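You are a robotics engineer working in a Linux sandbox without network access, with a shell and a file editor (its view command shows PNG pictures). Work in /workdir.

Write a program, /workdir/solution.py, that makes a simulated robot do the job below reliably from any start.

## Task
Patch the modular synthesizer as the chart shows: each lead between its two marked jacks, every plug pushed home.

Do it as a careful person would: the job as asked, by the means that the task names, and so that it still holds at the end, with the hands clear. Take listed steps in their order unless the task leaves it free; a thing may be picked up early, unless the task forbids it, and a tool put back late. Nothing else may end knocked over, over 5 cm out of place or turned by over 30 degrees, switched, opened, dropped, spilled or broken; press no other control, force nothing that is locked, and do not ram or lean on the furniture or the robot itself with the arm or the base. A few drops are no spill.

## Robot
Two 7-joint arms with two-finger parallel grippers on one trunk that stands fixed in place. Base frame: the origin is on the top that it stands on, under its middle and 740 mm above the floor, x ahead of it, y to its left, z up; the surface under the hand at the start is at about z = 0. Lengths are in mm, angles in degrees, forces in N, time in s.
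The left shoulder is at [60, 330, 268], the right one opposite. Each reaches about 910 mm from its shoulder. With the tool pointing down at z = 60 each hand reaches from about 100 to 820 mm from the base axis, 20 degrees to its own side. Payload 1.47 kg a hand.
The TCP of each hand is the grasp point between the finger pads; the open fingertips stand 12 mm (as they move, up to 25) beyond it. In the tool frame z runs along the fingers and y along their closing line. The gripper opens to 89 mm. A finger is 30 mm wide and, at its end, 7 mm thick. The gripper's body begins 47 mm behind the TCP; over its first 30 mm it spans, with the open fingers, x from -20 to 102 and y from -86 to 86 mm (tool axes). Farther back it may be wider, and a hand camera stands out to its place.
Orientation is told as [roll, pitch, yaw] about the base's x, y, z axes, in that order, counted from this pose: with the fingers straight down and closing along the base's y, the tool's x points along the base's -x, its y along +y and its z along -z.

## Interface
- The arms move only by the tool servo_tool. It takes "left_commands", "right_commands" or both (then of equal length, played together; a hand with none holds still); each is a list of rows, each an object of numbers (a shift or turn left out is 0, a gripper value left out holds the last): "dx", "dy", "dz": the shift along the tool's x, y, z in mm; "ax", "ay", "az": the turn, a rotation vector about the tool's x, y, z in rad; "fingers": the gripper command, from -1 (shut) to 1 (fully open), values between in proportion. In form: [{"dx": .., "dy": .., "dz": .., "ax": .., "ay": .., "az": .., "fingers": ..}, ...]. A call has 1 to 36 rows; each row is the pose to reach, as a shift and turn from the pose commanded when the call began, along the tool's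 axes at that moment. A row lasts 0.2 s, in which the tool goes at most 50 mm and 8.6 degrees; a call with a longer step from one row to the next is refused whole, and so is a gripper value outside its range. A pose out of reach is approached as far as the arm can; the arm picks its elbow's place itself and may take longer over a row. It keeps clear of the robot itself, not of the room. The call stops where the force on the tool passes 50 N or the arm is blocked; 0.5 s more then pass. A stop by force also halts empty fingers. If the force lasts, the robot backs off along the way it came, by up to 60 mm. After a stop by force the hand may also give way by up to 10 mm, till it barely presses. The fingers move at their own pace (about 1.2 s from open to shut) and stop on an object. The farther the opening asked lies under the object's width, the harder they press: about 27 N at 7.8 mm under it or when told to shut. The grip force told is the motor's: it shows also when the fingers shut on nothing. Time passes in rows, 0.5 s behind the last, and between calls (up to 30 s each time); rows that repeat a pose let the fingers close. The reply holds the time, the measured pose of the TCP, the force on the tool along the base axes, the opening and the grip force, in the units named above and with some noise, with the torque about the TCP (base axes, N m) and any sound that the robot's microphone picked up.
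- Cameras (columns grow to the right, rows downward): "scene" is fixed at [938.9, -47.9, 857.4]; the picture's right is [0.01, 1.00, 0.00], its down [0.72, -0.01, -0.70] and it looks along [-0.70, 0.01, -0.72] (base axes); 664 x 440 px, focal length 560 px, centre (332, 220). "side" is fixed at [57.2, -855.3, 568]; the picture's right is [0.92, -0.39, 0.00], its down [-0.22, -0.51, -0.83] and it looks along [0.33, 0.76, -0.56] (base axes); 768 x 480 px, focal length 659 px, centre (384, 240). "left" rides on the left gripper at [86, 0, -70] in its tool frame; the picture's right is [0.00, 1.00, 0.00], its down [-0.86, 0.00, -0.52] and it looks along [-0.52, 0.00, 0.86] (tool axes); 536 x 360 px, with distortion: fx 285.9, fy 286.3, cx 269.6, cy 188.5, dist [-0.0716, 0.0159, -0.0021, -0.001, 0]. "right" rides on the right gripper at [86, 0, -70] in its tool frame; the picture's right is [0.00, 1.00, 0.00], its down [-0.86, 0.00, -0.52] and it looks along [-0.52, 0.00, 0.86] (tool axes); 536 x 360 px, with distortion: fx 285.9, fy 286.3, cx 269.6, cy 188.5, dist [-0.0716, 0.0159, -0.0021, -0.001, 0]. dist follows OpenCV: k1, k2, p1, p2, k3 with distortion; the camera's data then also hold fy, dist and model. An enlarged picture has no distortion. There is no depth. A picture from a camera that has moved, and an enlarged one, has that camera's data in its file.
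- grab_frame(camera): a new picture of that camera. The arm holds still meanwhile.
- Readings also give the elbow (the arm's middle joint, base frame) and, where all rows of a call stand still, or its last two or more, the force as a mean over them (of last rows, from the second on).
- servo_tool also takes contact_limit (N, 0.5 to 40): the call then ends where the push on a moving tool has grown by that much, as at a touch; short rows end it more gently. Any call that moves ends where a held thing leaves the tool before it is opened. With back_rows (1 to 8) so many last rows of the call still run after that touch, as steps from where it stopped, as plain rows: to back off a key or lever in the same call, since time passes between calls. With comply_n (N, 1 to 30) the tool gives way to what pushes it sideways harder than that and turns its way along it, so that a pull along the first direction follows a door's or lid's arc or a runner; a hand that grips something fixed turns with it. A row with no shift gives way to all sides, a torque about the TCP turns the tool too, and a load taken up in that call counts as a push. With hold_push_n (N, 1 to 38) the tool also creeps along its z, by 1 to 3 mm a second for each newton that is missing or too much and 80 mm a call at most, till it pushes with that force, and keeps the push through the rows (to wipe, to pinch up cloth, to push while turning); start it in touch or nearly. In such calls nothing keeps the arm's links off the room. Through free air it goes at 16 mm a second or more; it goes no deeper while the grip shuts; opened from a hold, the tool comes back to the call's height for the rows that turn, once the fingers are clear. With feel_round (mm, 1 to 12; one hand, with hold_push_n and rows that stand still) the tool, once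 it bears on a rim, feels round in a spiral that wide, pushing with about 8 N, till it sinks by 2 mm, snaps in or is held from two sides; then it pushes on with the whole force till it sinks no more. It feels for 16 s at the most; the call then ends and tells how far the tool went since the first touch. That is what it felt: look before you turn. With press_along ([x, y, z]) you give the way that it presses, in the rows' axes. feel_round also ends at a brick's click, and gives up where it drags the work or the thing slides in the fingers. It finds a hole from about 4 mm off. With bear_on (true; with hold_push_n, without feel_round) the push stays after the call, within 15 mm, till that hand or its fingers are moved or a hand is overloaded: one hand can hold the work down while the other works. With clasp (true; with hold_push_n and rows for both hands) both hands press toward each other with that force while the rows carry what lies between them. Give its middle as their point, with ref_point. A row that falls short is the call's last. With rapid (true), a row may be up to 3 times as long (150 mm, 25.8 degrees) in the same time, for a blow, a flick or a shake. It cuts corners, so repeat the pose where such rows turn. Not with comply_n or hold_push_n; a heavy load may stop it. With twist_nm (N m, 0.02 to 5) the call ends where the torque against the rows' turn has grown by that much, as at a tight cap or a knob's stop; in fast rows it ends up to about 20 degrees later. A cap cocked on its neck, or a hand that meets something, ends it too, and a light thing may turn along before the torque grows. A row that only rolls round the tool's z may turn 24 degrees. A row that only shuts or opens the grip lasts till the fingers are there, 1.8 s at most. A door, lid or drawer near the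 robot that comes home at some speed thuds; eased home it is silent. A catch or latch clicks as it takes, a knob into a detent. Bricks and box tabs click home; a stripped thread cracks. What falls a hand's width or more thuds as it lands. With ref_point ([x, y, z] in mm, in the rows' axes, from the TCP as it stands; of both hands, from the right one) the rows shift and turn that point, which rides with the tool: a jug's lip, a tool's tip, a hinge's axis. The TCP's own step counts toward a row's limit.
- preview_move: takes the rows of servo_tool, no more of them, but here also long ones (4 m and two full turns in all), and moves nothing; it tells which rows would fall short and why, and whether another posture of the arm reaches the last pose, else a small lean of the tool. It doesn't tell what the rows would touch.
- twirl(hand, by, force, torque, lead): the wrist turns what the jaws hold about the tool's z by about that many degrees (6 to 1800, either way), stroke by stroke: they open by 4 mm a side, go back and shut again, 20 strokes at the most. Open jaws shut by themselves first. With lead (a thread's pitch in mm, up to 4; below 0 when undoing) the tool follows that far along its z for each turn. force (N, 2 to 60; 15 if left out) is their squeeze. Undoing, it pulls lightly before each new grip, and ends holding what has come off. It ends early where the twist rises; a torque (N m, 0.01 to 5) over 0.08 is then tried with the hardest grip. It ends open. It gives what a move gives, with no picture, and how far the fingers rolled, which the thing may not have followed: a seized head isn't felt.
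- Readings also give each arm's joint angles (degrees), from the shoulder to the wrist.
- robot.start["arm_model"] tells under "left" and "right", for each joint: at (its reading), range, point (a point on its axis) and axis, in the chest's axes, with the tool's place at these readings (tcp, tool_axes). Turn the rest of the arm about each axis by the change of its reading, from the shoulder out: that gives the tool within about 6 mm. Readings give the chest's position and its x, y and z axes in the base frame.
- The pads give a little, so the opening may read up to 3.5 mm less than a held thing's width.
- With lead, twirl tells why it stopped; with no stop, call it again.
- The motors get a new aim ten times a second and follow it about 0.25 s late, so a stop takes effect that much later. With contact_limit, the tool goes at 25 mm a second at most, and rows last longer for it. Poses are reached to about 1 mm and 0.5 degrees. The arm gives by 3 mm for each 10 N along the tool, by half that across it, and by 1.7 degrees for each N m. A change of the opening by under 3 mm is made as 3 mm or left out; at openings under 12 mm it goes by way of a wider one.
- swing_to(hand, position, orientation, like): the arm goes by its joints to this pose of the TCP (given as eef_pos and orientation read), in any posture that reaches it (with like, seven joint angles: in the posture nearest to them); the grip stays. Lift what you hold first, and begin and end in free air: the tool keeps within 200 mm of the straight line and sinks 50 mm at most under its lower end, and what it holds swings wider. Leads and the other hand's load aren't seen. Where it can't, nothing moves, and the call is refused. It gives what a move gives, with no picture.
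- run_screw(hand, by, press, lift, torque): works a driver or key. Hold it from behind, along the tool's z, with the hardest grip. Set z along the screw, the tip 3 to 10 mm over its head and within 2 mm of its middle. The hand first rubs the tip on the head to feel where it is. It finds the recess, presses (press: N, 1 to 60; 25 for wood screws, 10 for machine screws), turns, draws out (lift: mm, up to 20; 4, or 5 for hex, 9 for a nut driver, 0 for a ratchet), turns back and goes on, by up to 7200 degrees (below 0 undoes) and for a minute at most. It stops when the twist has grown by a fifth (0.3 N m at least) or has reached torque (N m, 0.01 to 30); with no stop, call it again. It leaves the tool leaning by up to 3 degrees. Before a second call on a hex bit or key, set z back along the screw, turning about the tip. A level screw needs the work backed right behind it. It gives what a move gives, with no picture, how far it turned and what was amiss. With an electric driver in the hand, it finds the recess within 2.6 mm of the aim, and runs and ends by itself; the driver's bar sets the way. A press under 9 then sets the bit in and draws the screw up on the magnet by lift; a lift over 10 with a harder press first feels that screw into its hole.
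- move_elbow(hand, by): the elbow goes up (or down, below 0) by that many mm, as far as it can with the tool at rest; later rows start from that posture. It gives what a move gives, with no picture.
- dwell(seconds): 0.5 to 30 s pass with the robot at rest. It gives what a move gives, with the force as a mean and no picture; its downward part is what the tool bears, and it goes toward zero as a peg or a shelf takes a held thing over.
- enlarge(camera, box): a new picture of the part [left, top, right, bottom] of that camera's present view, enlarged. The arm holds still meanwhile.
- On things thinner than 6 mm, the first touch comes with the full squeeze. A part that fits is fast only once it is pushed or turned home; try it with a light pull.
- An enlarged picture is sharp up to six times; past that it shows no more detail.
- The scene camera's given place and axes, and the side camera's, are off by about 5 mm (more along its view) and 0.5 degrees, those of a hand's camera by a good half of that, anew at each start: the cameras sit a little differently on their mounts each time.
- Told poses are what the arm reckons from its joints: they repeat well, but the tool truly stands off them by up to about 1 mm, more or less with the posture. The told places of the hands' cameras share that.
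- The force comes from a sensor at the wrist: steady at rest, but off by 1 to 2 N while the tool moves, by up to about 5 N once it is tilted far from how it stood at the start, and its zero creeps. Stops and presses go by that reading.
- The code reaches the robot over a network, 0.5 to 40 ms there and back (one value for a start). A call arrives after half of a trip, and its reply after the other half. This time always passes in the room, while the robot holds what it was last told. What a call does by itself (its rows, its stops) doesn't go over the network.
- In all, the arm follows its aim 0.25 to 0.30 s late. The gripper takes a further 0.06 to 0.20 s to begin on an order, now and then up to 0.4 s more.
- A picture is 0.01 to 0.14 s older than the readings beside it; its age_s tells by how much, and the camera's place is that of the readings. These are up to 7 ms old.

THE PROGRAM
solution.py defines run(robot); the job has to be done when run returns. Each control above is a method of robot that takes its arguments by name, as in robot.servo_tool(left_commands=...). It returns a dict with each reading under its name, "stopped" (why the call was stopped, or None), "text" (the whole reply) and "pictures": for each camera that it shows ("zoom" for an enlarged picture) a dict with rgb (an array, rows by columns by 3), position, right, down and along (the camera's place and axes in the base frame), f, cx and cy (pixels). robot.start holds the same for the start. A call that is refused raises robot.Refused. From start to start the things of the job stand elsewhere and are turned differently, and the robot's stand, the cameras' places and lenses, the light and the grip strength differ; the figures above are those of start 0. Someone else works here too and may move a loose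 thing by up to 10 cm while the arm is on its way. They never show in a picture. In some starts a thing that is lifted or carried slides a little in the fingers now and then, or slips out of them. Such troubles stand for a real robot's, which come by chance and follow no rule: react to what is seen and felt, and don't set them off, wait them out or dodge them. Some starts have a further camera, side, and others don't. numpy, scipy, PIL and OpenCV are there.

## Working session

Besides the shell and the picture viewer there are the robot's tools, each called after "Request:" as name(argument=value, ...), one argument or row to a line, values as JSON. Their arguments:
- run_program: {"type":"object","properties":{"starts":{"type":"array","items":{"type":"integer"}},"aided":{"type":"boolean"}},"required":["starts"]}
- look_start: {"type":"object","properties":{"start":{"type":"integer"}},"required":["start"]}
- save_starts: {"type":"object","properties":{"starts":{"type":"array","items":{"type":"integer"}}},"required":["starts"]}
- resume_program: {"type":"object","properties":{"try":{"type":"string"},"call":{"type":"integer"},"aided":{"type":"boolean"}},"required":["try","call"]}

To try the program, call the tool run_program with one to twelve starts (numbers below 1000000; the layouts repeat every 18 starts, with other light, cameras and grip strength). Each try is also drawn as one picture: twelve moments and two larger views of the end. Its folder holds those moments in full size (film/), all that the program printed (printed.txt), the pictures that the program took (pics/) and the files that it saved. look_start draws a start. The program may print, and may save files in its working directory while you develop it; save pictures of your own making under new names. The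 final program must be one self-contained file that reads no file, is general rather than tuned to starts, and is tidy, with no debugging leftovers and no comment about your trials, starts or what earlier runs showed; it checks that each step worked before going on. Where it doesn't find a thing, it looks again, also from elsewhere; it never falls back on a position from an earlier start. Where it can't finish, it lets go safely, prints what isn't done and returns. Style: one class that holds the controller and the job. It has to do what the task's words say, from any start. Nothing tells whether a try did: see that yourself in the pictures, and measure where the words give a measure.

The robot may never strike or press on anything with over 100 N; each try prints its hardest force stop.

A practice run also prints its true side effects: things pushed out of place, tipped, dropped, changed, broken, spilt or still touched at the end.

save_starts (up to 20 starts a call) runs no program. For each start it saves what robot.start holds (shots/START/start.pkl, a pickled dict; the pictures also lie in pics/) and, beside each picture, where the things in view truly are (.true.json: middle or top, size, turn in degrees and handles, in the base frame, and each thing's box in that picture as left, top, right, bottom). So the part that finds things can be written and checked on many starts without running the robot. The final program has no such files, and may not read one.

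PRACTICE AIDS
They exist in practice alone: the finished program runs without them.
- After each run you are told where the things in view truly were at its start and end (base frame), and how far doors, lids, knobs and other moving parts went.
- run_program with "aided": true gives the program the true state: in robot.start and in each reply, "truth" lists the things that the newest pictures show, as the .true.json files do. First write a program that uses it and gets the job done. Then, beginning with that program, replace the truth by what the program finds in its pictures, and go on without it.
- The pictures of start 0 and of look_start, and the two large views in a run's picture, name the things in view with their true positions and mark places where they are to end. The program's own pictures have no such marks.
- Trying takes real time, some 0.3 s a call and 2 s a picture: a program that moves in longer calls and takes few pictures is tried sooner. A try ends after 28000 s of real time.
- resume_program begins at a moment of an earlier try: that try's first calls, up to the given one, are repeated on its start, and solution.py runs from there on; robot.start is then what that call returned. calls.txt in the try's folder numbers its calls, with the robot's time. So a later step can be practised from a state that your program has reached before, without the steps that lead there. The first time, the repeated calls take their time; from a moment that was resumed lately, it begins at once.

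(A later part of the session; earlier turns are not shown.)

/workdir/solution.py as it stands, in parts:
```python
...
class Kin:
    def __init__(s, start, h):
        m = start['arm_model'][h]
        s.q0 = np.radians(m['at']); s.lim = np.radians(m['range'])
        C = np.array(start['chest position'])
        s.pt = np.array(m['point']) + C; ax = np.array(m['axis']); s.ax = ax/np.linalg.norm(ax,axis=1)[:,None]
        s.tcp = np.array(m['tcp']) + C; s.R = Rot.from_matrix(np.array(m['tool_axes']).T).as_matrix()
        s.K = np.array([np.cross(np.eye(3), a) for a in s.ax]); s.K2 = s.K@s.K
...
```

View /workdir/v/a.png

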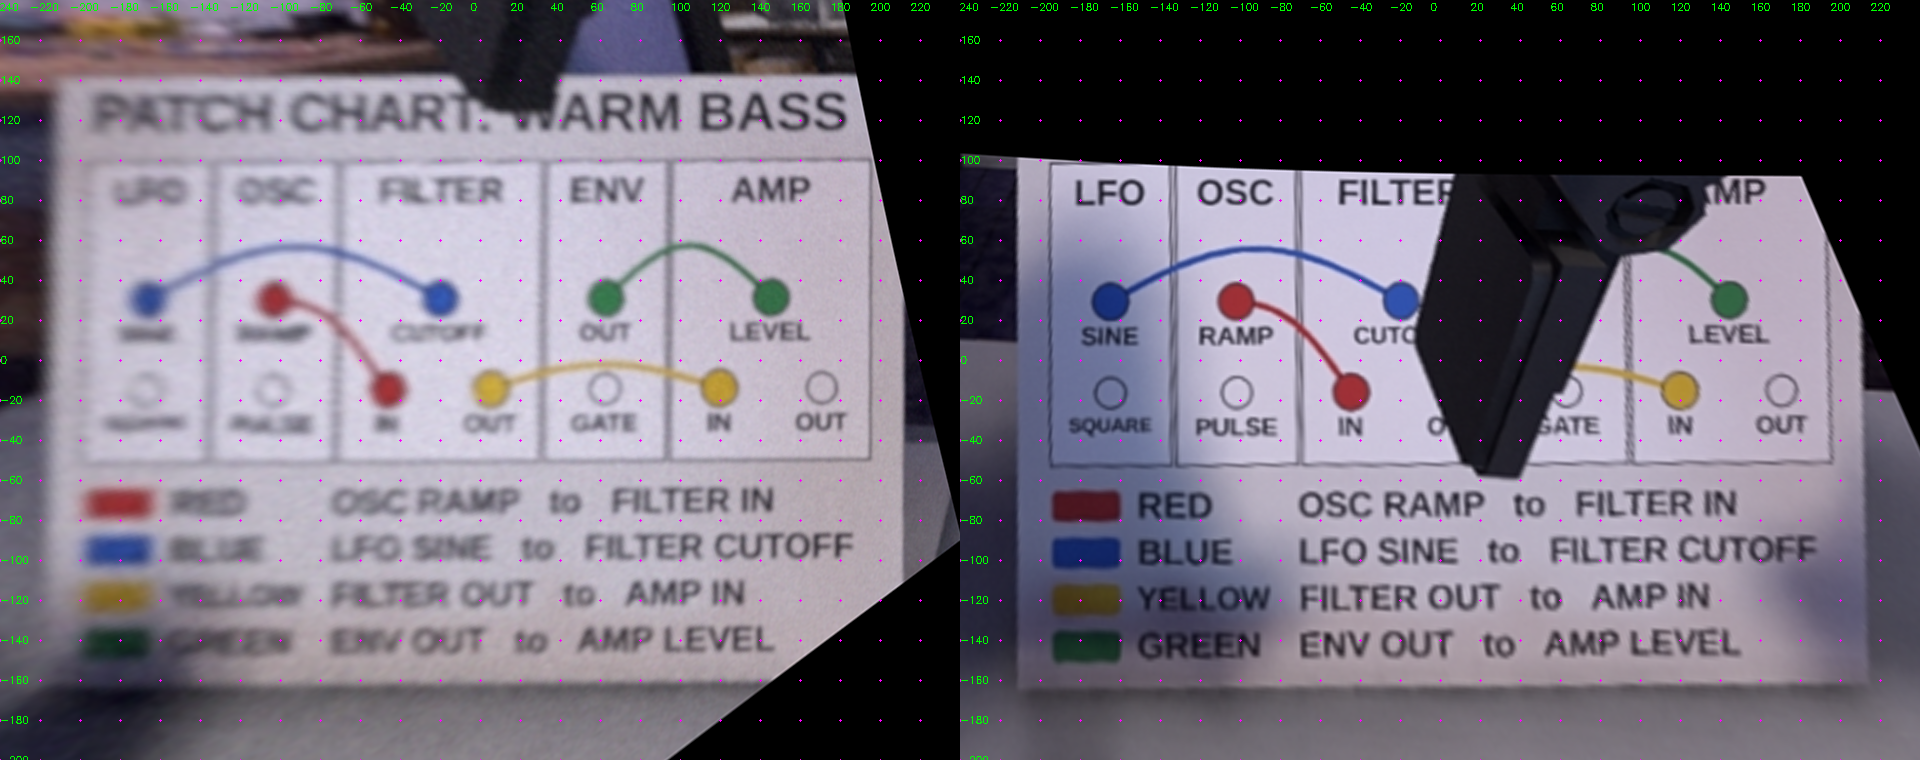

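```bash
cd /workdir; grep -n "238.9" runs/005_start0/printed.txt | cut -c1-220; mkdir -p src; cat > src/00_head.py <<'EOF'
"""Patch a modular synthesizer as its chart shows.

Both hand cameras are calibrated on the panel's jacks and the chart is read by colour.  Each plug
is then found in 3D, taken with a slanted hand, turned upright, measured in the fingers and pushed
home.  Lengths are in mm and forces in N; angles are in degrees unless they are joint angles.
"""
from types import SimpleNamespace as Record

import cv2
import numpy as np
from scipy.ndimage import distance_transform_edt, map_coordinates, maximum_filter
from scipy.optimize import least_squares
from scipy.spatial.transform import Rotation

HANDS = ("left", "right")
SIDE = {"left": 1, "right": -1}
COLOURS = ("red", "blue", "yellow", "green")
UP = np.array([0.0, 0.0, 1.0])
TOOL_DOWN = np.diag([-1.0, 1.0, -1.0])

# The hand camera in the tool frame: its place, and its right, down and viewing axes as rows.
LENS = np.array([86.0, 0.0, -70.0])
LENS_AXES = np.array([[0.0, 1.0, 0.0], [-0.8557, 0.0, -0.5175], [-0.5175, 0.0, 0.8557]])

# The synthesizer, from the middle of its panel: x toward the knobs, y toward the LFO.
JACKS = {
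    "LFO SINE": (-13, 168), "OSC RAMP": (-13, 104), "FILTER CUTOFF": (-13, 20),
    "ENV OUT": (-13, -64), "AMP LEVEL": (-13, -148), "LFO SQUARE": (-58, 168),
    "OSC PULSE": (-58, 104), "FILTER IN": (-58, 46), "FILTER OUT": (-58, -6),
    "ENV GATE": (-58, -64), "AMP IN": (-58, -122), "AMP OUT": (-58, -174),
}
LAYOUT = np.array([[x, y, 0.0] for x, y in JACKS.values()])
KNOBS = np.array([[62.0, y, 0.0] for y in (168, 104, 20, -64, -148)])
CASE = np.array([92.0, 214.0])
PANEL_HEIGHT = 52.5
WASHER = 10.25
NUT = 1.5

# The chart, from the middle of its lower edge: across (to the left) and up its leaning face.
CHART_LEAN = 29.0
CHART_SIZE = np.array([425.0, 305.0])
CHART_MARKS = np.c_[0.98 * LAYOUT[:, 1], 206.0 + LAYOUT[:, 0]]
CHART_KEYS = np.array([[177.0, height] for height in (91, 68, 45, 22)])

# A plug, by distance from its tip: black ring, collar, coloured barrel, cone and sleeve.
RING, COLLAR, BARREL, CONE, SLEEVE, TAIL = 7.2, 30.0, 38.0, 68.5, 75.5, 86.0
PIN_RADIUS, RADIUS = 3.1, 7.7
CORD = 390.0

# The grid in which cords are mapped.
GRID_START = np.array([-40.0, -700.0, 2.0])
GRID_STEP = 5.0
GRID_SHAPE = (124, 280, 64)

# Posture: preferred joint angles, their weights, and the margin kept from the joints' ends.
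EASY = np.radians([40.0, 0.0, 0.0, 120.0, 0.0, 80.0, 0.0])
EASY_WEIGHT = np.array([0.3, 0.7, 1.0, 0.5, 0.5, 0.5, 0.0])
JOINT_MARGIN = np.radians([20.0, 20.0, 20.0, 16.0, 20.0, 20.0, 18.0])


class Patcher:
    """The robot's controller and the patching job."""

    def __init__(self, robot):
        self.robot = robot
        self.state = robot.start
        self.random = np.random.default_rng(0)
        self.arm = {hand: self.arm_model(hand) for hand in HANDS}
        self.aim = {hand: self.pose(hand) for hand in HANDS}
        self.mount = {hand: np.zeros(6) for hand in HANDS}
        self.panel = {}
        self.chart = None
        self.patch = {}
        self.seated = {}
        self.loose = []
        self.cords = {}
        self.cord_distance = None
        self.held = {hand: None for hand in HANDS}

    # ---------------------------------------------------------------- geometry

    @staticmethod
    def unit(vector):
        return vector / (np.linalg.norm(vector, axis=-1, keepdims=True) + 1e-12)

    @staticmethod
    def turn(axis, degrees):
        return Rotation.from_euler(axis, degrees, degrees=True).as_matrix()

    @staticmethod
    def heading(degrees):
        angle = np.radians(degrees)
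        return np.stack([np.cos(angle), np.sin(angle), np.zeros_like(angle)], -1)

    @staticmethod
    def angle(first, second):
        return np.degrees(np.arccos(np.clip(np.sum(first * second, -1), -1, 1)))

    @staticmethod
    def rod_distance(points, starts, ends):
        """Distances of points (n, 3) to line segments (k, 3), as an array (n, k)."""
        spans = ends - starts
        length = np.sum(spans * spans, 1) + 1e-9
        along = points @ spans.T - np.sum(starts * spans, 1)
        part = np.clip(along / length, 0, 1)
        square = np.sum(points * points, 1)[:, None] - 2 * points @ starts.T + np.sum(starts * starts, 1)
        return np.sqrt(np.maximum(square - part * (2 * along - part * length), 0))

    def on_panel(self, local, hand=None):
        """Panel points in the base frame, as one arm reckons it or as both do on average."""
        panel = self.panel[hand] if hand else np.mean(list(self.panel.values()), 0)
        return panel[:3] + np.asarray(local, float) @ self.turn("z", panel[3]).T

    def to_panel(self, points):
        panel = np.mean(list(self.panel.values()), 0)
        return (points - panel[:3]) @ self.turn("z", panel[3])

    def mouth(self, jack, hand=None):
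        return self.on_panel([*JACKS[jack], NUT], hand)

EOF
cat > src/10_kin.py <<'EOF'
    # ---------------------------------------------------------------- kinematics

    def arm_model(self, hand):
        model = self.state["arm_model"][hand]
        chest = np.array(self.state["chest position"])
        axes = self.unit(np.array(model["axis"]))
        return Record(at=np.radians(model["at"]), limits=np.radians(model["range"]), axes=axes,
                      points=np.array(model["point"]) + chest, tcp=np.array(model["tcp"]) + chest,
                      tool=Rotation.from_matrix(np.array(model["tool_axes"]).T).as_matrix(),
                      cross=np.array([np.cross(np.eye(3), axis) for axis in axes]))

    def chain(self, hand, joints):
        """TCP, tool axes, joint places and joint axes for a batch of postures."""
        arm = self.arm[hand]
        change = np.atleast_2d(joints) - arm.at
        sin, cos = np.sin(change)[..., None, None], np.cos(change)[..., None, None]
        frame = np.tile(np.eye(3), (len(change), 1, 1))
        shift = np.zeros((len(change), 3))
        places, axes = [], []
        for i, cross in enumerate(arm.cross):
            places.append(frame @ arm.points[i] + shift)
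            axes.append(frame @ arm.axes[i])
            frame = frame @ (np.eye(3) + sin[:, i] * cross + (1 - cos[:, i]) * (cross @ cross))
            shift = places[-1] - frame @ arm.points[i]
        return frame @ arm.tcp + shift, frame @ arm.tool, np.stack(places, 1), np.stack(axes, 1)

    def excess(self, hand, joints):
        """How far the joints stand inside the margin at their ends (signed)."""
        limits = self.arm[hand].limits
        return joints - np.clip(joints, limits[:, 0] + JOINT_MARGIN, limits[:, 1] - JOINT_MARGIN)

    def strain(self, hand, joints):
        return (np.sum((EASY_WEIGHT * (joints - EASY)) ** 2, -1)
                + np.sum((8 * self.excess(hand, joints)) ** 2, -1))

    def solve(self, hand, place, axes, joints, ease=True, steps=25):
        """Inverse kinematics for a batch; axes may be None.  Gives the joints and which are exact."""
        joints = np.array(np.atleast_2d(joints), float)
        limits = self.arm[hand].limits + np.radians([4, -4])
        for step in range(steps + 1):
            tcp, tool, places, pivots = self.chain(hand, joints)
            error = (place - tcp) / 300
            jacobian = np.cross(pivots, tcp[:, None] - places) / 300
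            if axes is not None:
                rest = axes @ tool.transpose(0, 2, 1)
                spin = (rest - rest.transpose(0, 2, 1))[:, [2, 0, 1], [1, 2, 0]] / 2
                size = np.arctan2(np.linalg.norm(spin, axis=1), (np.trace(rest, axis1=1, axis2=2) - 1) / 2)
                error = np.c_[error, self.unit(spin) * size[:, None]]
                jacobian = np.concatenate([jacobian, pivots], 2)
            if step == steps:
                return joints, np.linalg.norm(error, axis=1) < 0.006
            excess = self.excess(hand, joints)
            pull = 1e-4 * ease * EASY_WEIGHT ** 2
            wall = 3e-3 * (excess != 0)
            damping = 1e-4 + 0.01 * np.sum(error * error, 1, keepdims=True)
            normal = jacobian @ jacobian.transpose(0, 2, 1) + (pull + wall + damping)[:, None] * np.eye(7)
            slope = (jacobian @ error[..., None])[..., 0] - pull * (joints - EASY) - wall * excess
            move = np.linalg.solve(normal, slope[..., None])[..., 0]
            move /= np.maximum(1, np.abs(move).max(1, keepdims=True) / 0.5)
            joints = np.clip(joints + move, limits[:, 0], limits[:, 1])

    def postures(self, hand, poses):
        """The distinct easy postures for each pose, as (index of the pose, joints)."""
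        if not poses:
            return np.zeros(0, int), np.zeros((0, 7))
        seeds = np.radians([[40, 0, 0, 130, roll, 70, spin] for roll in (-70, 0, 70) for spin in (-130, 0, 130)])
        owner = np.repeat(np.arange(len(poses)), len(seeds))
        place, axes = (np.array(part)[owner] for part in zip(*poses))
        joints = np.tile(seeds, (len(poses), 1))
        reach = place - 200 * axes[:, :, 2] - self.arm[hand].points[0]
        joints[:, 0] = np.arctan2(reach[:, 1], reach[:, 0]) * self.arm[hand].axes[0, 2]
        joints, exact = self.solve(hand, place, axes, joints)
        strain = self.strain(hand, joints)
        kept = []
        for i in sorted(np.flatnonzero(exact & (strain < 7)), key=lambda i: (owner[i], strain[i])):
            twins = [k for k in kept[-len(seeds):] if owner[k] == owner[i]]
            if all(np.abs(joints[k] - joints[i]).max() > 0.7 for k in twins):
                kept.append(i)
        return owner[kept], joints[kept]

    # ---------------------------------------------------------------- clearance

    @staticmethod
    def hand_balls(width):
        """The gripper as balls (x, y, z, radius with its margin) in the tool frame."""
        y = width / 2
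        paired = [(x, y + 3.5, z, 3) for x in (-12.5, 12.5) for z in (22, 11, 0, -11)]
        paired += [(0, y + 3.5, 22, 3), (0, y + 7, 9, 8), (0, y + 7, -7, 8), (0, y + 11, -22, 15),
                   (0, 22, -38, 17), (0, y + 28, -35, 12), (0, y + 43, -46, 13), (0, 52, -62, 13),
                   (-13, 40, -58, 15), (13, 40, -58, 15), (0, 28, -72, 29), (0, 23, -102, 34),
                   (0, 17, -135, 40), (-48, 9, -88, 14), (-48, 9, -112, 14)]
        single = [(0, 0, -68, 30), (92, 0, -82, 24), (72, 0, -97, 13), (55, 0, -108, 13),
                  (0, 0, -172, 54), (0, 0, -208, 54), (0, 0, -243, 58)]
        paired = np.array(paired, float)
        return np.r_[paired, paired * [1, -1, 1, 1], single]

    def tool_balls(self, width, plug=None):
        balls = self.hand_balls(width)
        if plug is None:
            return balls
        spots = ((3, 5), (17, 5), (37, 9), (52, 9), (66, 9), (82, 6))
        return np.r_[balls, [[*(plug.tip - s * plug.axis), radius] for s, radius in spots]]

    def body(self, hand, joints, balls):
        """Centres (postures, balls, 3) and radii of the tool's balls followed by the arm's."""
        tcp, tool, places, _ = self.chain(hand, joints)
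        centres = tcp[:, None] + balls[:, :3] @ tool.transpose(0, 2, 1)
        elbow, wrist = places[:, 3], places[:, 5]
        arm = [wrist + (elbow - wrist) * part for part in (0, 0.2, 0.4, 0.6, 0.8, 1)]
        radii = np.r_[balls[:, 3], 65, 60, 60, 65, 70, 75]
        return np.concatenate([centres, np.stack(arm, 1)], 1), radii, places

    def obstacles(self, hand, spare=None):
        """Boxes and rods that this hand has to keep clear of, but for one spared plug or jack."""
        boxes, rods = [], [([0, 0, 0], [0, 0, 1200], 25), ([0, 0, 0], [0, 0, 45], 55)]
        for arm in self.arm.values():
            foot = arm.points[0] * [1, 1, 0]
            rods += [(foot, arm.points[0], 52), (arm.points[0] - 40 * UP, arm.points[0], 75)]
            boxes.append((foot, np.eye(3), np.array([55, 55, 10])))
        other = HANDS[hand == "left"]
        tcp, tool, places, _ = (part[0] for part in self.chain(other, self.joints(other)))
        wrist = tcp - 243 * tool[:, 2]
        rods += [(places[1], places[3], 75), (places[3], places[5], 75), (places[5], wrist, 70),
                 (wrist, tcp - 30 * tool[:, 2], 85), (wrist, tcp + tool @ LENS, 45)]
        if self.panel:
            own = hand if hand in self.panel else None
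            frame = self.on_panel(np.eye(3), own) - self.on_panel(np.zeros(3), own)
            boxes.append((self.on_panel([0, 0, -50], own), frame, np.r_[CASE, 50]))
            boxes += [(self.on_panel([0, end * (CASE[1] - 6), -44], own), frame, np.r_[CASE[0], 7, 50])
                      for end in (-1, 1)]
            rods += [(knob, knob + 14 * UP, 14) for knob in self.on_panel(KNOBS, own)]
            rods += [(self.mouth(jack, own), self.mouth(jack, own) + 48 * UP, 10)
                     for jack in self.seated if jack != spare]
        if self.chart is not None:
            frame = self.chart_frame(self.chart)
            middle = self.on_chart(self.chart, [0, CHART_SIZE[1] / 2]) + 60 * frame[2]
            boxes.append((middle, frame, np.r_[CHART_SIZE / 2 + 10, 70]))
        rods += [(plug.tip - 25 * plug.axis, plug.tip - 70 * plug.axis, 8)
                 for plug in self.loose if plug is not spare]
        floor = self.panel[hand][2] - PANEL_HEIGHT if hand in self.panel else 0.0
        starts, ends, radii = (np.array(part, float) for part in zip(*rods))
        return Record(boxes=boxes, starts=starts, ends=ends, radii=radii, floor=floor)

    def room(self, points, world):
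        """Signed distance from points to the nearest obstacle."""
        flat = points.reshape(-1, 3)
        distance = (self.rod_distance(flat, world.starts, world.ends) - world.radii).min(1)
        distance = np.minimum(distance, flat[:, 2] - world.floor)
        for middle, frame, half in world.boxes:
            beyond = np.abs((flat - middle) @ frame.T) - half
            outside = np.linalg.norm(np.maximum(beyond, 0), axis=1)
            distance = np.minimum(distance, outside + np.minimum(beyond.max(1), 0))
        return distance.reshape(points.shape[:-1])

    def cord_room(self, points):
        """Distance from points to the nearest cord that was seen."""
        if self.cord_distance is None:
            return np.full(points.shape[:-1], 999.0)
        index = np.rint((points - GRID_START) / GRID_STEP).astype(int)
        inside = np.clip(index, 0, np.array(GRID_SHAPE) - 1)
        beyond = GRID_STEP * np.abs(index - inside).max(-1)
        return self.cord_distance[inside[..., 0], inside[..., 1], inside[..., 2]] + beyond

    def gaps(self, hand, joints, balls, world):
        """For each posture the gaps of all balls to hard things, and how deep they press into cords."""
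        centres, radii, places = self.body(hand, joints, balls)
        gaps = self.room(centres, world) - radii
        tool = centres[:, :len(balls)]
        shoulder, span = places[:, 1:2], places[:, 3:4] - places[:, 1:2]
        part = np.clip(np.sum((tool - shoulder) * span, 2) / np.sum(span * span, 2), 0, 1)
        own = np.linalg.norm(tool - shoulder - part[..., None] * span, axis=2) - 60 - balls[:, 3]
        gaps[:, :len(balls)] = np.minimum(gaps[:, :len(balls)], own)
        return gaps, np.maximum(radii + 4 - self.cord_room(centres), 0).max(1)

EOF
cat > src/20_motion.py <<'EOF'
    # ---------------------------------------------------------------- motion

    def call(self, control, **arguments):
        reply = getattr(self.robot, control)(**arguments)
        if "left_eef_pos" in reply:
            self.state = reply
        return reply

    def pose(self, hand):
        axes = Rotation.from_euler("xyz", self.state[hand + "_orientation"], degrees=True).as_matrix()
        return np.array(self.state[hand + "_eef_pos"], float), axes @ TOOL_DOWN

    def joints(self, hand):
        return np.radians(self.state[hand + "_joint angles"])

    def width(self, hand):
        return self.state[hand + "_grip_width"]

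    def force(self, hand):
        return np.array(self.state[hand + "_wrist_force"], float)

    def grip(self, hand, width):
        """Set the opening; 0 shuts the fingers with full force."""
        self.call("servo_tool", **{hand + "_commands": [{"fingers": float(width / 44.5 - 1)}]})

    def follow(self, hand, poses, limit=None, step=20.0):
        """Move the tool along straight lines through poses.  False if it was stopped or fell short."""
        dense, (last_place, last_axes) = [], self.aim[hand]
        for place, axes in poses:
            spin = Rotation.from_matrix(last_axes.T @ axes).as_rotvec()
            count = int(max(np.linalg.norm(place - last_place) / step, np.linalg.norm(spin) / 0.1)) + 1
            dense += [(last_place + (place - last_place) * part,
                       last_axes @ Rotation.from_rotvec(spin * part).as_matrix())
                      for part in np.arange(1, count + 1) / count]
            last_place, last_axes = place, axes
        while dense:
            batch, dense = dense[:30], dense[30:]
            origin, frame = self.aim[hand]
            rows = [dict(zip(("dx", "dy", "dz", "ax", "ay", "az"),
                             np.r_[(place - origin) @ frame,
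                                   Rotation.from_matrix(frame.T @ axes).as_rotvec()].tolist()))
                    for place, axes in batch]
            options = {"contact_limit": float(limit)} if limit else {}
            reply = self.call("servo_tool", **{hand + "_commands": rows}, **options)
            self.aim[hand] = batch[-1]
            short = np.linalg.norm(self.pose(hand)[0] - batch[-1][0]) - 0.35 * np.linalg.norm(self.force(hand))
            if reply["stopped"] or short > 4:
                self.aim[hand] = self.pose(hand)
                return False
        return True

    def shift(self, hand, offset, limit=None, step=20.0):
        place, axes = self.aim[hand]
        return self.follow(hand, [(place + offset, axes)], limit, step)

    def swing(self, hand, joints, pose):
        """Go by the joints to a posture.  False if that is refused or stopped."""
        orientation = Rotation.from_matrix(pose[1] @ TOOL_DOWN).as_euler("xyz", degrees=True)
        try:
            reply = self.call("swing_to", hand=hand, position=pose[0].tolist(),
                              orientation=orientation.tolist(), like=np.degrees(joints).tolist())
        except self.robot.Refused:
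            return False
        arrived = not reply["stopped"] and np.linalg.norm(self.pose(hand)[0] - pose[0]) < 4
        self.aim[hand] = pose if arrived else self.pose(hand)
        return arrived

    def route(self, hand, start, goal, balls, world, leash=None):
        """Four postures from start to goal that keep clear of things, or None.

        The two in between are improved by sampling.  A leash (point in the tool, anchor, length)
        keeps the cord of a carried plug slack.
        """
        parts = np.linspace(0, 3, 37)
        blend = np.maximum(0, 1 - np.abs(parts[:, None] - np.arange(4)))
        end_gaps = self.gaps(hand, np.array([start, goal]), balls, world)[0]
        least = np.minimum(0, end_gaps.min(0))
        wanted = np.minimum(25, end_gaps.min(0) + 60 * np.minimum(parts, 3 - parts)[:, None])
        limits = self.arm[hand].limits + np.radians([6, -6])

        def judge(vias):
            knots = np.concatenate([np.tile(start, (len(vias), 1, 1)), vias, np.tile(goal, (len(vias), 1, 1))], 1)
            joints = (blend @ knots).reshape(-1, 7)
            gaps, press = self.gaps(hand, joints, balls, world)
            gaps = gaps.reshape(len(vias), len(parts), -1)
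            tcp, tool = self.chain(hand, joints)[:2]
            stride = np.linalg.norm(np.diff(tcp.reshape(len(vias), -1, 3), axis=1), axis=2)
            hit = np.maximum(least - gaps, 0).max((1, 2))
            near = np.maximum(wanted - gaps, 0).max(2)
            if leash:
                stretch = np.linalg.norm(tcp + tool @ leash[0] - leash[1], axis=1).reshape(len(vias), -1)
                near = near + np.maximum(stretch - np.maximum(leash[2], stretch[:, [0, -1]].max(1)[:, None]), 0)
            trouble = near + 0.5 * press.reshape(len(vias), -1)
            cost = (20 * hit + np.sum((trouble[:, 1:] + trouble[:, :-1]) * (stride + 5), 1) / 100
                    + stride.sum(1) / 40 + 4 * np.linalg.norm(np.diff(knots, axis=1), axis=2).sum(1))
            return cost, hit, trouble.max(1)

        straight = start + (goal - start) * np.array([[1 / 3], [2 / 3]])
        cost, hit, trouble = judge(straight[None])
        if hit[0] == 0 and trouble[0] < 1:
            return np.array([start, *straight, goal])
        ends = self.chain(hand, np.array([start, goal]))[0]
        bends = np.array([[x, 0, z] for x in (0, -80, 80) for z in (0, 60, 130, 220)], float)
        places = np.concatenate([ends[0] + (ends[1] - ends[0]) * np.array([[part], [1 - part]]) + bends[:, None]
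                                 for part in (0.1, 1 / 3)])
        vias = self.solve(hand, places.reshape(-1, 3), None, np.tile(straight, (len(places), 1)), False, 8)[0]
        vias = np.r_[straight[None], vias.reshape(-1, 2, 7)]
        for spread in (0.2, 0.2, 0.15, 0.12, 0.1, 0.07, 0.05, 0.04):
            best = vias[np.argsort(judge(vias)[0])[:4]]
            noise = self.random.normal(0, spread, (28, 2, 7)) * (self.random.random((28, 2, 7)) < 0.4)
            vias = np.clip(np.r_[best, np.tile(best, (7, 1, 1)) + noise], limits[:, 0], limits[:, 1])
        cost, hit, _ = judge(vias)
        return np.array([start, *vias[cost.argmin()], goal]) if hit[cost.argmin()] < 1 else None

    def travel(self, hand, goal, pose, spare=None, leash=None):
        """Take the hand to a posture; where it may brush a cord it goes slowly and stops at a pull."""
        balls = self.tool_balls(self.width(hand), self.held[hand])
        world = self.obstacles(hand, spare)
        knots = self.route(hand, self.joints(hand), goal, balls, world, leash)
        if knots is None:
            return False
        if np.allclose(np.diff(knots, 2, axis=0), 0):
            knots = knots[[0, -1]]
        for first, last in zip(knots, knots[1:]):
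            ends = self.chain(hand, np.array([first, last]))[0]
            pieces = int(max(np.abs(last - first).max() / 2.2, np.linalg.norm(ends[1] - ends[0]) / 250)) + 1
            for piece in range(pieces):
                joints = first + (last - first) * np.linspace(piece, piece + 1, 13)[:, None] / pieces
                poses = list(zip(*self.chain(hand, joints)[:2]))
                if np.allclose(joints[-1], goal):
                    poses[-1] = pose
                brushing = self.gaps(hand, joints, balls, world)[1].max() > 0
                if not self.leg(hand, joints, poses, brushing):
                    return False
        return True

    def leg(self, hand, joints, poses, brushing):
        """One piece of a route, by the joints in free air and by guarded rows among cords."""
        if not brushing:
            if self.swing(hand, joints[-1], poses[-1]):
                return True
            if np.abs(self.joints(hand) - joints[0]).max() > 0.3:
                return False
        for i in (4, 8, 12):
            if not self.follow(hand, poses[i - 3:i + 1], limit=7) and self.state["stopped"]:
                return False
            astray = np.linalg.norm(self.pose(hand)[0] - poses[i][0]) > 4
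            if astray or np.abs(self.joints(hand) - joints[i]).max() > 0.35:
                if not self.swing(hand, joints[i], poses[i]) and astray:
                    return False
        return True

    def reach(self, hand, poses):
        """Take the hand to the first of these poses that it can get to."""
        balls = self.tool_balls(self.width(hand), self.held[hand])
        for pose in poses:
            joints = self.postures(hand, [pose])[1]
            if not len(joints):
                continue
            joints = joints[self.gaps(hand, joints, balls, self.obstacles(hand))[0].min(1) > 5]
            cost = self.strain(hand, joints) + 0.5 * np.abs(joints - self.joints(hand)).max(1, initial=0)
            if any(self.travel(hand, joints[i], pose) for i in np.argsort(cost)[:2]):
                return True
        return False

    def viewpoint(self, lens, target, spin=0.0):
        """The tool pose with its camera at lens, looking at target; spin turns it about the vertical."""
        along = self.unit(np.asarray(target, float) - lens)
        right = self.unit(np.cross(self.heading(spin), along))
        axes = Rotation.from_matrix(np.c_[right, np.cross(along, right), along] @ LENS_AXES).as_matrix()
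        return lens - axes @ LENS, axes

EOF
cat > src/30_see.py <<'EOF'
    # ---------------------------------------------------------------- pictures

    def look(self, hand, points=None):
        """A picture from the hand's camera, enlarged around points if these are given."""
        if points is None:
            picture = self.call("grab_frame", camera=hand)["pictures"][hand]
        else:
            pixels = self.project(self.whole_view(hand), points)
            size = np.array(self.robot.start["pictures"][hand]["rgb"].shape[1::-1], float)
            half = size / 2 * np.clip(np.max(np.ptp(pixels, axis=0) / size), 1 / 6, 1)
            middle = np.clip((pixels.min(0) + pixels.max(0)) / 2, half, size - half)
            box = np.r_[middle - half, middle + half].round().astype(int).tolist()
            picture = self.call("enlarge", camera=hand, box=box)["pictures"]["zoom"]
        return self.view(hand, picture, np.array([picture[key] for key in ("right", "down", "along")]),
                         np.array(picture["position"]))

    def whole_view(self, hand):
        """The camera as it stands now, without a new picture."""
        place, axes = self.pose(hand)
        return self.view(hand, self.robot.start["pictures"][hand], LENS_AXES @ axes.T, place + axes @ LENS)

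    def view(self, hand, picture, axes, place):
        return Record(hand=hand, rgb=picture["rgb"], told_place=place, told_axes=axes, width=self.width(hand),
                      focus=np.array([picture["f"], picture.get("fy", picture["f"])]), maps={},
                      centre=np.array([picture["cx"], picture["cy"]]), dist=picture.get("dist"))

    def camera(self, view):
        """Place and axes of a view's camera, corrected for the way it sits on its mount."""
        mount = self.mount[view.hand]
        return (view.told_place + mount[:3] @ view.told_axes,
                Rotation.from_rotvec(mount[3:]).as_matrix() @ view.told_axes)

    def project(self, view, points):
        """Pixels of points; those far outside the lens's field come out far outside the picture."""
        place, axes = self.camera(view)
        local = (points - place) @ axes.T
        depth = np.maximum(local[..., 2], 1e-3)
        x, y = np.clip(local[..., 0] / depth, -1.6, 1.6), np.clip(local[..., 1] / depth, -1.6, 1.6)
        if view.dist is not None:
            k1, k2, p1, p2, k3 = view.dist
            square = x * x + y * y
            scale = 1 + square * (k1 + square * (k2 + square * k3))
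            x, y = (x * scale + 2 * p1 * x * y + p2 * (square + 2 * x * x),
                    y * scale + 2 * p2 * x * y + p1 * (square + 2 * y * y))
        return np.stack([x, y], -1) * view.focus + view.centre

    def rays(self, view, pixels):
        matrix = np.array([[view.focus[0], 0, view.centre[0]], [0, view.focus[1], view.centre[1]], [0, 0, 1]])
        flat = cv2.undistortPoints(np.array(pixels, float).reshape(-1, 1, 2), matrix, view.dist)[:, 0]
        return self.unit(np.c_[flat, np.ones(len(flat))] @ self.camera(view)[1])

    def sample(self, view, name, points):
        """Values of one of a view's maps at points in space; nan where they are out of sight."""
        pixels = self.project(view, points)
        return map_coordinates(self.layer(view, name), [pixels[..., 1], pixels[..., 0]], order=1, cval=np.nan)

    def layer(self, view, name):
        """A map of a picture: 'light' is log brightness, a colour's name how much it is of that colour."""
        if not view.maps:
            rgb = cv2.GaussianBlur(view.rgb.astype(np.float32), (0, 0), 0.6)
            red, green, blue = np.log(rgb + 8).transpose(2, 0, 1)
            warm, cold = red - green, blue - green
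            tints = {"red": np.minimum((warm - 0.35) / 0.4, (cold + 0.3) / 0.25),
                     "blue": np.minimum((-warm - 0.1) / 0.2, (cold - warm - 0.5) / 0.35),
                     "yellow": np.minimum((-cold - 0.2) / 0.35, (-cold - warm) / 0.25),
                     "green": np.minimum((-warm - 0.12) / 0.3, (-warm - 2 * cold) / 0.4)}
            view.maps = {colour: np.clip(tint, 0, 1) for colour, tint in tints.items()}
            view.maps["any"] = np.max(list(view.maps.values()), 0)
            view.maps["light"] = np.log(rgb.mean(2) + 8)
            hidden = self.finger_mask(view)
            for layer in view.maps.values():
                layer[hidden] = np.nan
        return view.maps[name]

    def finger_mask(self, view):
        """The pixels that the view's own fingers cover."""
        mask = np.zeros(view.rgb.shape[:2], np.uint8)
        axes = view.told_axes.T @ LENS_AXES
        y = view.width / 2
        tip = 25 - 13 * (view.width / 89) ** 4
        blocks = (((-15, 15), (y + 0.5, y + 7), (tip - 40, tip)), ((-8, 8), (y + 7, y + 14), (tip - 45, tip - 7)),
                  ((-14, 14), (y + 3, y + 21), (tip - 62, tip - 40)), ((-8, 8), (y + 14, y + 52), (tip - 72, tip - 50)))
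        for block in blocks:
            corners = np.stack(np.meshgrid(*block), -1).reshape(-1, 3)
            for side in (-1, 1):
                pixels = self.project(view, view.told_place + (corners * [1, side, 1] - LENS) @ axes.T)
                cv2.fillConvexPoly(mask, cv2.convexHull(pixels.round().astype(np.int32)), 1)
        return mask > 0

    # ---------------------------------------------------------------- the synthesizer and the chart

    def ring_contrast(self, view, centres):
        """How well each point stands in the middle of a jack's dark washer on the light panel."""
        spokes = self.heading(np.arange(0, 360, 22.5))
        around = centres[..., None, :]
        contrast = (self.sample(view, "light", around + (WASHER + 2.5) * spokes)
                    - self.sample(view, "light", around + (WASHER - 1.2) * spokes))
        return np.sort(np.nan_to_num(contrast, nan=-1), -1)[..., 3]

    def find_panel(self, view):
        """The panel's pose (x, y, z, yaw) from the pattern of its jacks, or None."""
        step = 2.0
        xs, ys = np.arange(60, 560, step), np.arange(-500, 500, step)
        grid = np.stack(np.meshgrid(xs, ys, [PANEL_HEIGHT], indexing="ij"), -1)[:, :, 0]
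        rings = maximum_filter(np.clip(self.ring_contrast(view, grid), 0, 0.25), 5)
        best, pose = 1.5, None
        for yaw in np.arange(-60, 60.1, 1.5):
            offsets = np.rint(LAYOUT @ self.turn("z", yaw).T / step).astype(int)
            score = cv2.blur(sum(np.roll(rings, -offset[:2], (0, 1)) for offset in offsets), (3, 3))
            if score.max() > best:
                best, pose = score.max(), np.r_[grid[np.unravel_index(score.argmax(), score.shape)], yaw]
        return pose

    def find_jacks(self, view, span):
        """The jacks that a view shows within span of their expected places, as (index, pixel)."""
        steps = np.arange(-span, span + 0.1, 1.0)
        nearby = np.stack(np.meshgrid(steps, steps, [0]), -1).reshape(-1, 3)
        spokes = self.heading(np.arange(0, 360, 11.25))
        radii = WASHER + np.arange(-1.5, 2.1, 0.1)
        design = np.c_[spokes[:, :2], np.ones(len(spokes))]
        found = []
        for index, centre in enumerate(self.on_panel(LAYOUT, view.hand)):
            contrast = self.ring_contrast(view, centre + nearby)
            if contrast.max() < 0.1:
                continue
            centre = centre + nearby[contrast.argmax()]
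            for _ in range(3):
                light = np.exp(self.sample(view, "light", centre + radii[:, None, None] * spokes))
                rise = np.nan_to_num(np.gradient(light, axis=0)).clip(0) ** 3
                edge = radii @ rise / (rise.sum(0) + 1e-9)
                fit = np.linalg.lstsq(design, edge, rcond=None)[0]
                centre = centre + [fit[0], fit[1], 0]
            if np.std(edge - design @ fit) < 0.3 and abs(fit[2] - WASHER) < 0.8:
                found.append((index, self.project(view, centre)))
        return found

    def adjust(self, hand, views):
        """Fit the camera's mount and the panel's pose to the jacks in views.  True if that fits well."""
        for span in (8, 3):
            sightings = [(view, *map(np.array, zip(*found))) for view in views
                         if (found := self.find_jacks(view, span))]
            if sum(len(indices) >= 4 for _, indices, _ in sightings) < 3:
                return False

            def misfit(values):
                self.mount[hand], self.panel[hand] = values[:6] * [1, 1, 1, 0.01, 0.01, 0.01], values[6:]
                jacks = self.on_panel(LAYOUT, hand)
                errors = [(self.project(view, jacks[indices]) - pixels).ravel() for view, indices, pixels in sightings]
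                return np.r_[np.concatenate(errors), values[:6] * [0.1, 0.1, 0.1, 0.5, 0.5, 0.5]]

            start = np.r_[self.mount[hand] * [1, 1, 1, 100, 100, 100], self.panel[hand]]
            errors = misfit(least_squares(misfit, start, loss="soft_l1", f_scale=0.4).x)
        return np.median(np.abs(errors)) < 0.5

    def chart_frame(self, chart):
        """Rows: across the chart to the left, up its face, and into it."""
        return (self.turn("z", chart[2]) @ self.turn("y", CHART_LEAN))[:, [1, 2, 0]].T

    def on_chart(self, chart, local):
        return np.array([chart[0], chart[1], 0]) + np.asarray(local, float) @ self.chart_frame(chart)[:2]

    def read_chart(self, views):
        """Find the chart by its coloured marks and read which jacks each lead joins.  True if it is clear."""
        marks = np.r_[CHART_KEYS, CHART_MARKS]
        spot = np.array([[0, 0], [5, 0], [-5, 0], [0, 5], [0, -5]])

        def tint(name, points):
            values = np.array([self.sample(view, name, points) for view in views])
            return np.nansum(values, 0) / np.maximum(np.isfinite(values).sum(0), 1)

        chart = np.r_[self.on_panel([200, 0, 0])[:2], np.mean(list(self.panel.values()), 0)[3]]
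        for span, step, swing, spots in ((160, 8, 3.0, spot[:1]), (8, 2, 0.5, spot), (3, 1, 0.25, spot)):
            steps = np.arange(-span, span + 0.1, step)
            shifts = np.stack(np.meshgrid(steps, steps, [0]), -1).reshape(-1, 3)
            best = -1
            for yaw in chart[2] + swing * np.arange(-8, 9):
                points = self.on_chart([*chart[:2], yaw], marks[:, None] + spots) + shifts[:, None, None]
                score = tint("any", points).mean(2).sum(1)
                if score.max() > best:
                    best, found = score.max(), np.r_[chart[:2] + shifts[score.argmax(), :2], yaw]
            chart = found
        points = self.on_chart(chart, CHART_MARKS[:, None] + spot)
        patch = {colour: [jack for jack, value in zip(JACKS, tint(colour, points).mean(1)) if value > 0.55]
                 for colour in COLOURS}
        if best < 8 or any(len(jacks) != 2 for jacks in patch.values()):
            return False
        self.chart, self.patch = chart, patch
        return True

    def park(self, hand):
        """Raise the hand over its own side of the table, looking down at it."""
        lenses = [np.array([x, SIDE[hand] * y, z]) for z in (470.0, 520.0) for y in (380, 450) for x in (330, 380)]
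        return self.reach(hand, [self.viewpoint(lens, lens * [0.9, 1, 0], -20 * SIDE[hand]) for lens in lenses])

    def calibrate(self, hand):
        """Look at the panel from several sides, to learn its pose and the camera's mount."""
        side, views = SIDE[hand], []
        for x, y in ((250, 20), (250, 200), (350, -100), (200, -200)):
            if self.panel:
                break
            lens = np.array([x, side * y, 440.0])
            if self.reach(hand, [self.viewpoint(lens, lens * [1, 1, 0] + [50, 0, 0])]):
                pose = self.find_panel(self.look(hand))
                if pose is not None:
                    self.panel[hand] = pose
        if not self.panel:
            return False
        self.panel[hand] = np.mean(list(self.panel.values()), 0)
        stations = (((-150, 30, 320), (110, 10, 0), 0), ((-60, 10, 270), (-10, 10, 0), -10),
                    ((-110, 170, 270), (0, 0, 0), -45), ((-100, -110, 270), (0, 0, 0), 35),
                    ((-30, -140, 280), (-20, 0, 0), 80), ((-170, -40, 300), (90, -20, 0), 10),
                    ((-70, 90, 300), (-10, 40, 0), -30), ((-80, -50, 320), (0, -20, 0), 20))
        for count, (lens, target, spin) in enumerate(stations, 1):
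            lens, target = self.on_panel(np.array([lens, target]) * [1, side, 1])
            if self.reach(hand, [self.viewpoint(lens + rise * UP, target, side * spin) for rise in (0, 50)]):
                views.append(self.look(hand))
            if count >= 5 and self.adjust(hand, views) and (self.patch or self.read_chart(views)):
                return True
        return False

EOF
cat > dev_tail.py <<'EOF'

import pickle, time
np.set_printoptions(precision=1, suppress=True, linewidth=200)
class Dev(Patcher):
    def __init__(self, robot):
        super().__init__(robot); self.log=[]; self.t0=time.time(); self.tag=''; self.truth={}
    def say(self,*a): print('[%5.0f %5.0f]'%(self.state['t'],time.time()-self.t0),*a,flush=True)
    def call(self, control, **a):
        try: r=super().call(control, **a)
        except self.robot.Refused as e:
            self.say('REFUSED',control,str(e)[:200]); raise
        if r.get('stopped'): self.say('stopped',control,r['stopped'][:150])
        known=('t:','left','right','chest')
        extra=[l for l in r['text'].split('\n') if l and not l.startswith(known) and not l.startswith('stopped') and control not in('grab_frame','enlarge')]
        if extra: self.say('text',extra)
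        return r
    def look(self, hand, points=None):
        v=super().look(hand, points)
        d=dict(vars(v)); d['maps']={}; d['rgb']=cv2.imencode('.png',v.rgb)[1]
        self.log.append(dict(view=d,tag=self.tag,t=self.state['t'],pose=self.pose(hand),truth=self.state.get('truth'),held=self.held[hand]))
        return v
    def dump(self):
        pickle.dump(dict(log=self.log,mount=self.mount,panel=self.panel,chart=self.chart,patch=self.patch,seated=self.seated),open('log.pkl','wb'))
EOF
cat > exp.py <<'EOF'
def run(robot):
    d=Dev(robot)
    try:
        for h in HANDS: d.grip(h,30)
        d.say('park',d.park('right'))
        for h in HANDS:
            d.tag='cal'
            d.say('cal',h,d.calibrate(h),d.mount[h]*[1,1,1,57,57,57],d.panel.get(h),d.chart)
            d.tag='survey'
            for lens,tgt,spin in (((300,150,480),(300,230,0),-10),((180,330,460),(270,330,0),-20),((380,450,470),(290,380,0),-25)):
                s=np.array([1,SIDE[h],1.])
                if d.reach(h,[d.viewpoint(lens*s,tgt*s,spin*SIDE[h])]): d.look(h)
                else: d.say('no reach',lens)
            d.say('park',d.park(h))
        d.say(d.patch)
    finally: d.dump()
EOF
cat src/*.py dev_tail.py exp.py > solution.py
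cat > off.py <<'EOF'
import glob,pickle,sys
exec(''.join(open(f).read() for f in sorted(glob.glob('/workdir/src/[0-8]*.py'))))
np.set_printoptions(precision=1, suppress=True, linewidth=200)
class Fake:
    class Refused(Exception): pass
    def __init__(s,n): s.start=pickle.load(open(f'/workdir/shots/{n%18}/start.pkl','rb'))
def load(run):
    D=pickle.load(open(glob.glob(f'/workdir/runs/{run}*/log.pkl')[0],'rb')); n=int(glob.glob(f'/workdir/runs/{run}*')[0].split('start')[1].split('_')[0])
    d=Patcher(Fake(n))
    for k in('mount','panel','chart','patch'): setattr(d,k,D[k])
    for e in D['log']:
        e['view']['rgb']=cv2.imdecode(e['view']['rgb'],1); e['view']=Record(**e['view'])
    return d,D['log']
def mont(ims,cols,f='/workdir/v/a.png',w=None,h=None):
    w=w or ims[0].shape[1]; h=h or ims[0].shape[0]
    ims=[cv2.resize(i,(w,h),interpolation=cv2.INTER_AREA) for i in ims]
    while len(ims)%cols: ims.append(0*ims[0])
    cv2.imwrite(f,np.vstack([np.hstack(ims[i:i+cols]) for i in range(0,len(ims),cols)])[...,::-1])
EOF
cat > t1.py <<'EOF'
exec(open('off.py').read())
import time
class Sim(Fake):
    def swing_to(s,hand,position,orientation,like):
        st=dict(s.d.state); st[hand+'_eef_pos']=position; st[hand+'_orientation']=orientation; st[hand+'_joint angles']=like; st['stopped']=None
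        print('   swing',np.array(position),np.array(like).round()); return st
d=Patcher(Sim(0)); d.robot.d=d
t=time.time(); print(d.park('right'),time.time()-t)
d.panel={'left':np.array([300,-40,52.5,0])}
for hand in HANDS:
  side=SIDE[hand]
  stations = (((-150, 30, 320), (110, 10, 0), 0), ((-60, 10, 270), (-10, 10, 0), -10),
                    ((-110, 170, 270), (0, 0, 0), -45), ((-100, -110, 270), (0, 0, 0), 35),
                    ((-30, -140, 280), (-20, 0, 0), 80))
  for lens,target,spin in stations:
    lens, target = d.on_panel(np.array([lens, target]) * [1, side, 1]); t=time.time()
    print(hand,d.reach(hand, [d.viewpoint(lens, target, side * spin)]),round(time.time()-t,2))
  for lens,tgt,spin in (((300,150,480),(300,230,0),-10),((180,330,460),(270,330,0),-20),((380,450,470),(290,380,0),-25)):
    s=np.array([1,side,1.]); print(d.reach(hand,[d.viewpoint(lens*s,tgt*s,spin*side)]))
  print(d.park(hand))
EOF
python3 t1.py
```

```text
41:move left [242.3  82.5 130.6] -> [238.9  86.4 119.2] ang err 2.27 None F [0.9, 0.1, -0.5] w 31.2 J [58.9, -3.2, 18.9, 144.7, -35.9, 70.1, -35.4] t 42.4
   swing [ 357.7 -367.2  363.4] [ 104.  -48.  -66.   98.  -30.  135. -158.]
True 0.010813713073730469
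   swing [244.8 -13.6 315.1] [  62.  -23.    3.  127.   -5.   69. -114.]
left True 0.01
   swing [295.2 -36.6 226.5] [  50.    7.    1.  108.   12.   83. -142.]
left True 0.01
   swing [247.8  58.4 260.6] [  86.  -40.  -30.  143.  -12.   65. -159.]
left True 0.01
   swing [262.1 -95.6 248.5] [ 61.   5.   2. 107.   4.  75. -83.]
left True 0.01
   swing [ 280.  -100.5  255.8] [ 59.   0.   2. 113.   6.  66. -42.]
left True 0.01
   swing [336.6  27.7 303.7] [  44.    0.    0.  103.    4.   93. -100.]
   swing [336.8 160.8 376. ] [  30.    0.   -1.   93.    3.  121. -157.]
True
   swing [234.4 317.  364.3] [  62.  -49.  -27.  126.  -16.  120. -158.]
True
   swing [277.4 330.4 399.2] [ 40. -31. -19. 114. -15. 121. -58.]
   swing [336.1 357.2 400.5] [ 19. -12. -12. 101. -13. 122.  41.]
   swing [393.9 418.4 364.6] [ -3.   6.  -4.  89. -12. 122. 141.]
True
   swing [357.7 367.2 363.4] [ -1.  -6.   2. 102. -10. 118. 159.]
True
   swing [ 304.2 -204.1  391.7] [  80.  -43.  -32.  118.  -17.  104. -140.]
   swing [244.8 -66.4 315.1] [  56.  -37.    2.  137.   -4.   73. -122.]
right True 0.01
   swing [295.2 -43.4 226.5] [  44.   -4.    0.  120.   10.   82. -148.]
right True 0.01
   swing [ 247.8 -138.4  260.6] [  83.  -57.  -33.  150.  -21.   76. -159.]
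right True 0.01
   swing [262.1  15.6 248.5] [ 56.  -9.   1. 122.   4.  74. -88.]
right True 0.01
   swing [280.   20.5 255.8] [ 54. -13.   1. 126.   6.  65. -47.]
right True 0.01
   swing [ 336.8 -160.8  376. ] [  30.    0.   -1.   93.    3.  121. -157.]
True
   swing [ 234.4 -317.   364.3] [  61.  -49.  -27.  126.  -16.  120. -158.]
True
   swing [ 277.6 -330.6  399. ] [ 40. -31. -19. 114. -15. 121. -58.]
   swing [ 336.2 -357.4  400.4] [ 19. -12. -12. 101. -13. 121.  41.]
   swing [ 393.9 -418.4  364.6] [ -3.   6.  -4.  89. -12. 122. 141.]
True
   swing [ 357.7 -367.2  363.4] [ -1.  -6.   2. 102. -10. 118. 159.]
True
```

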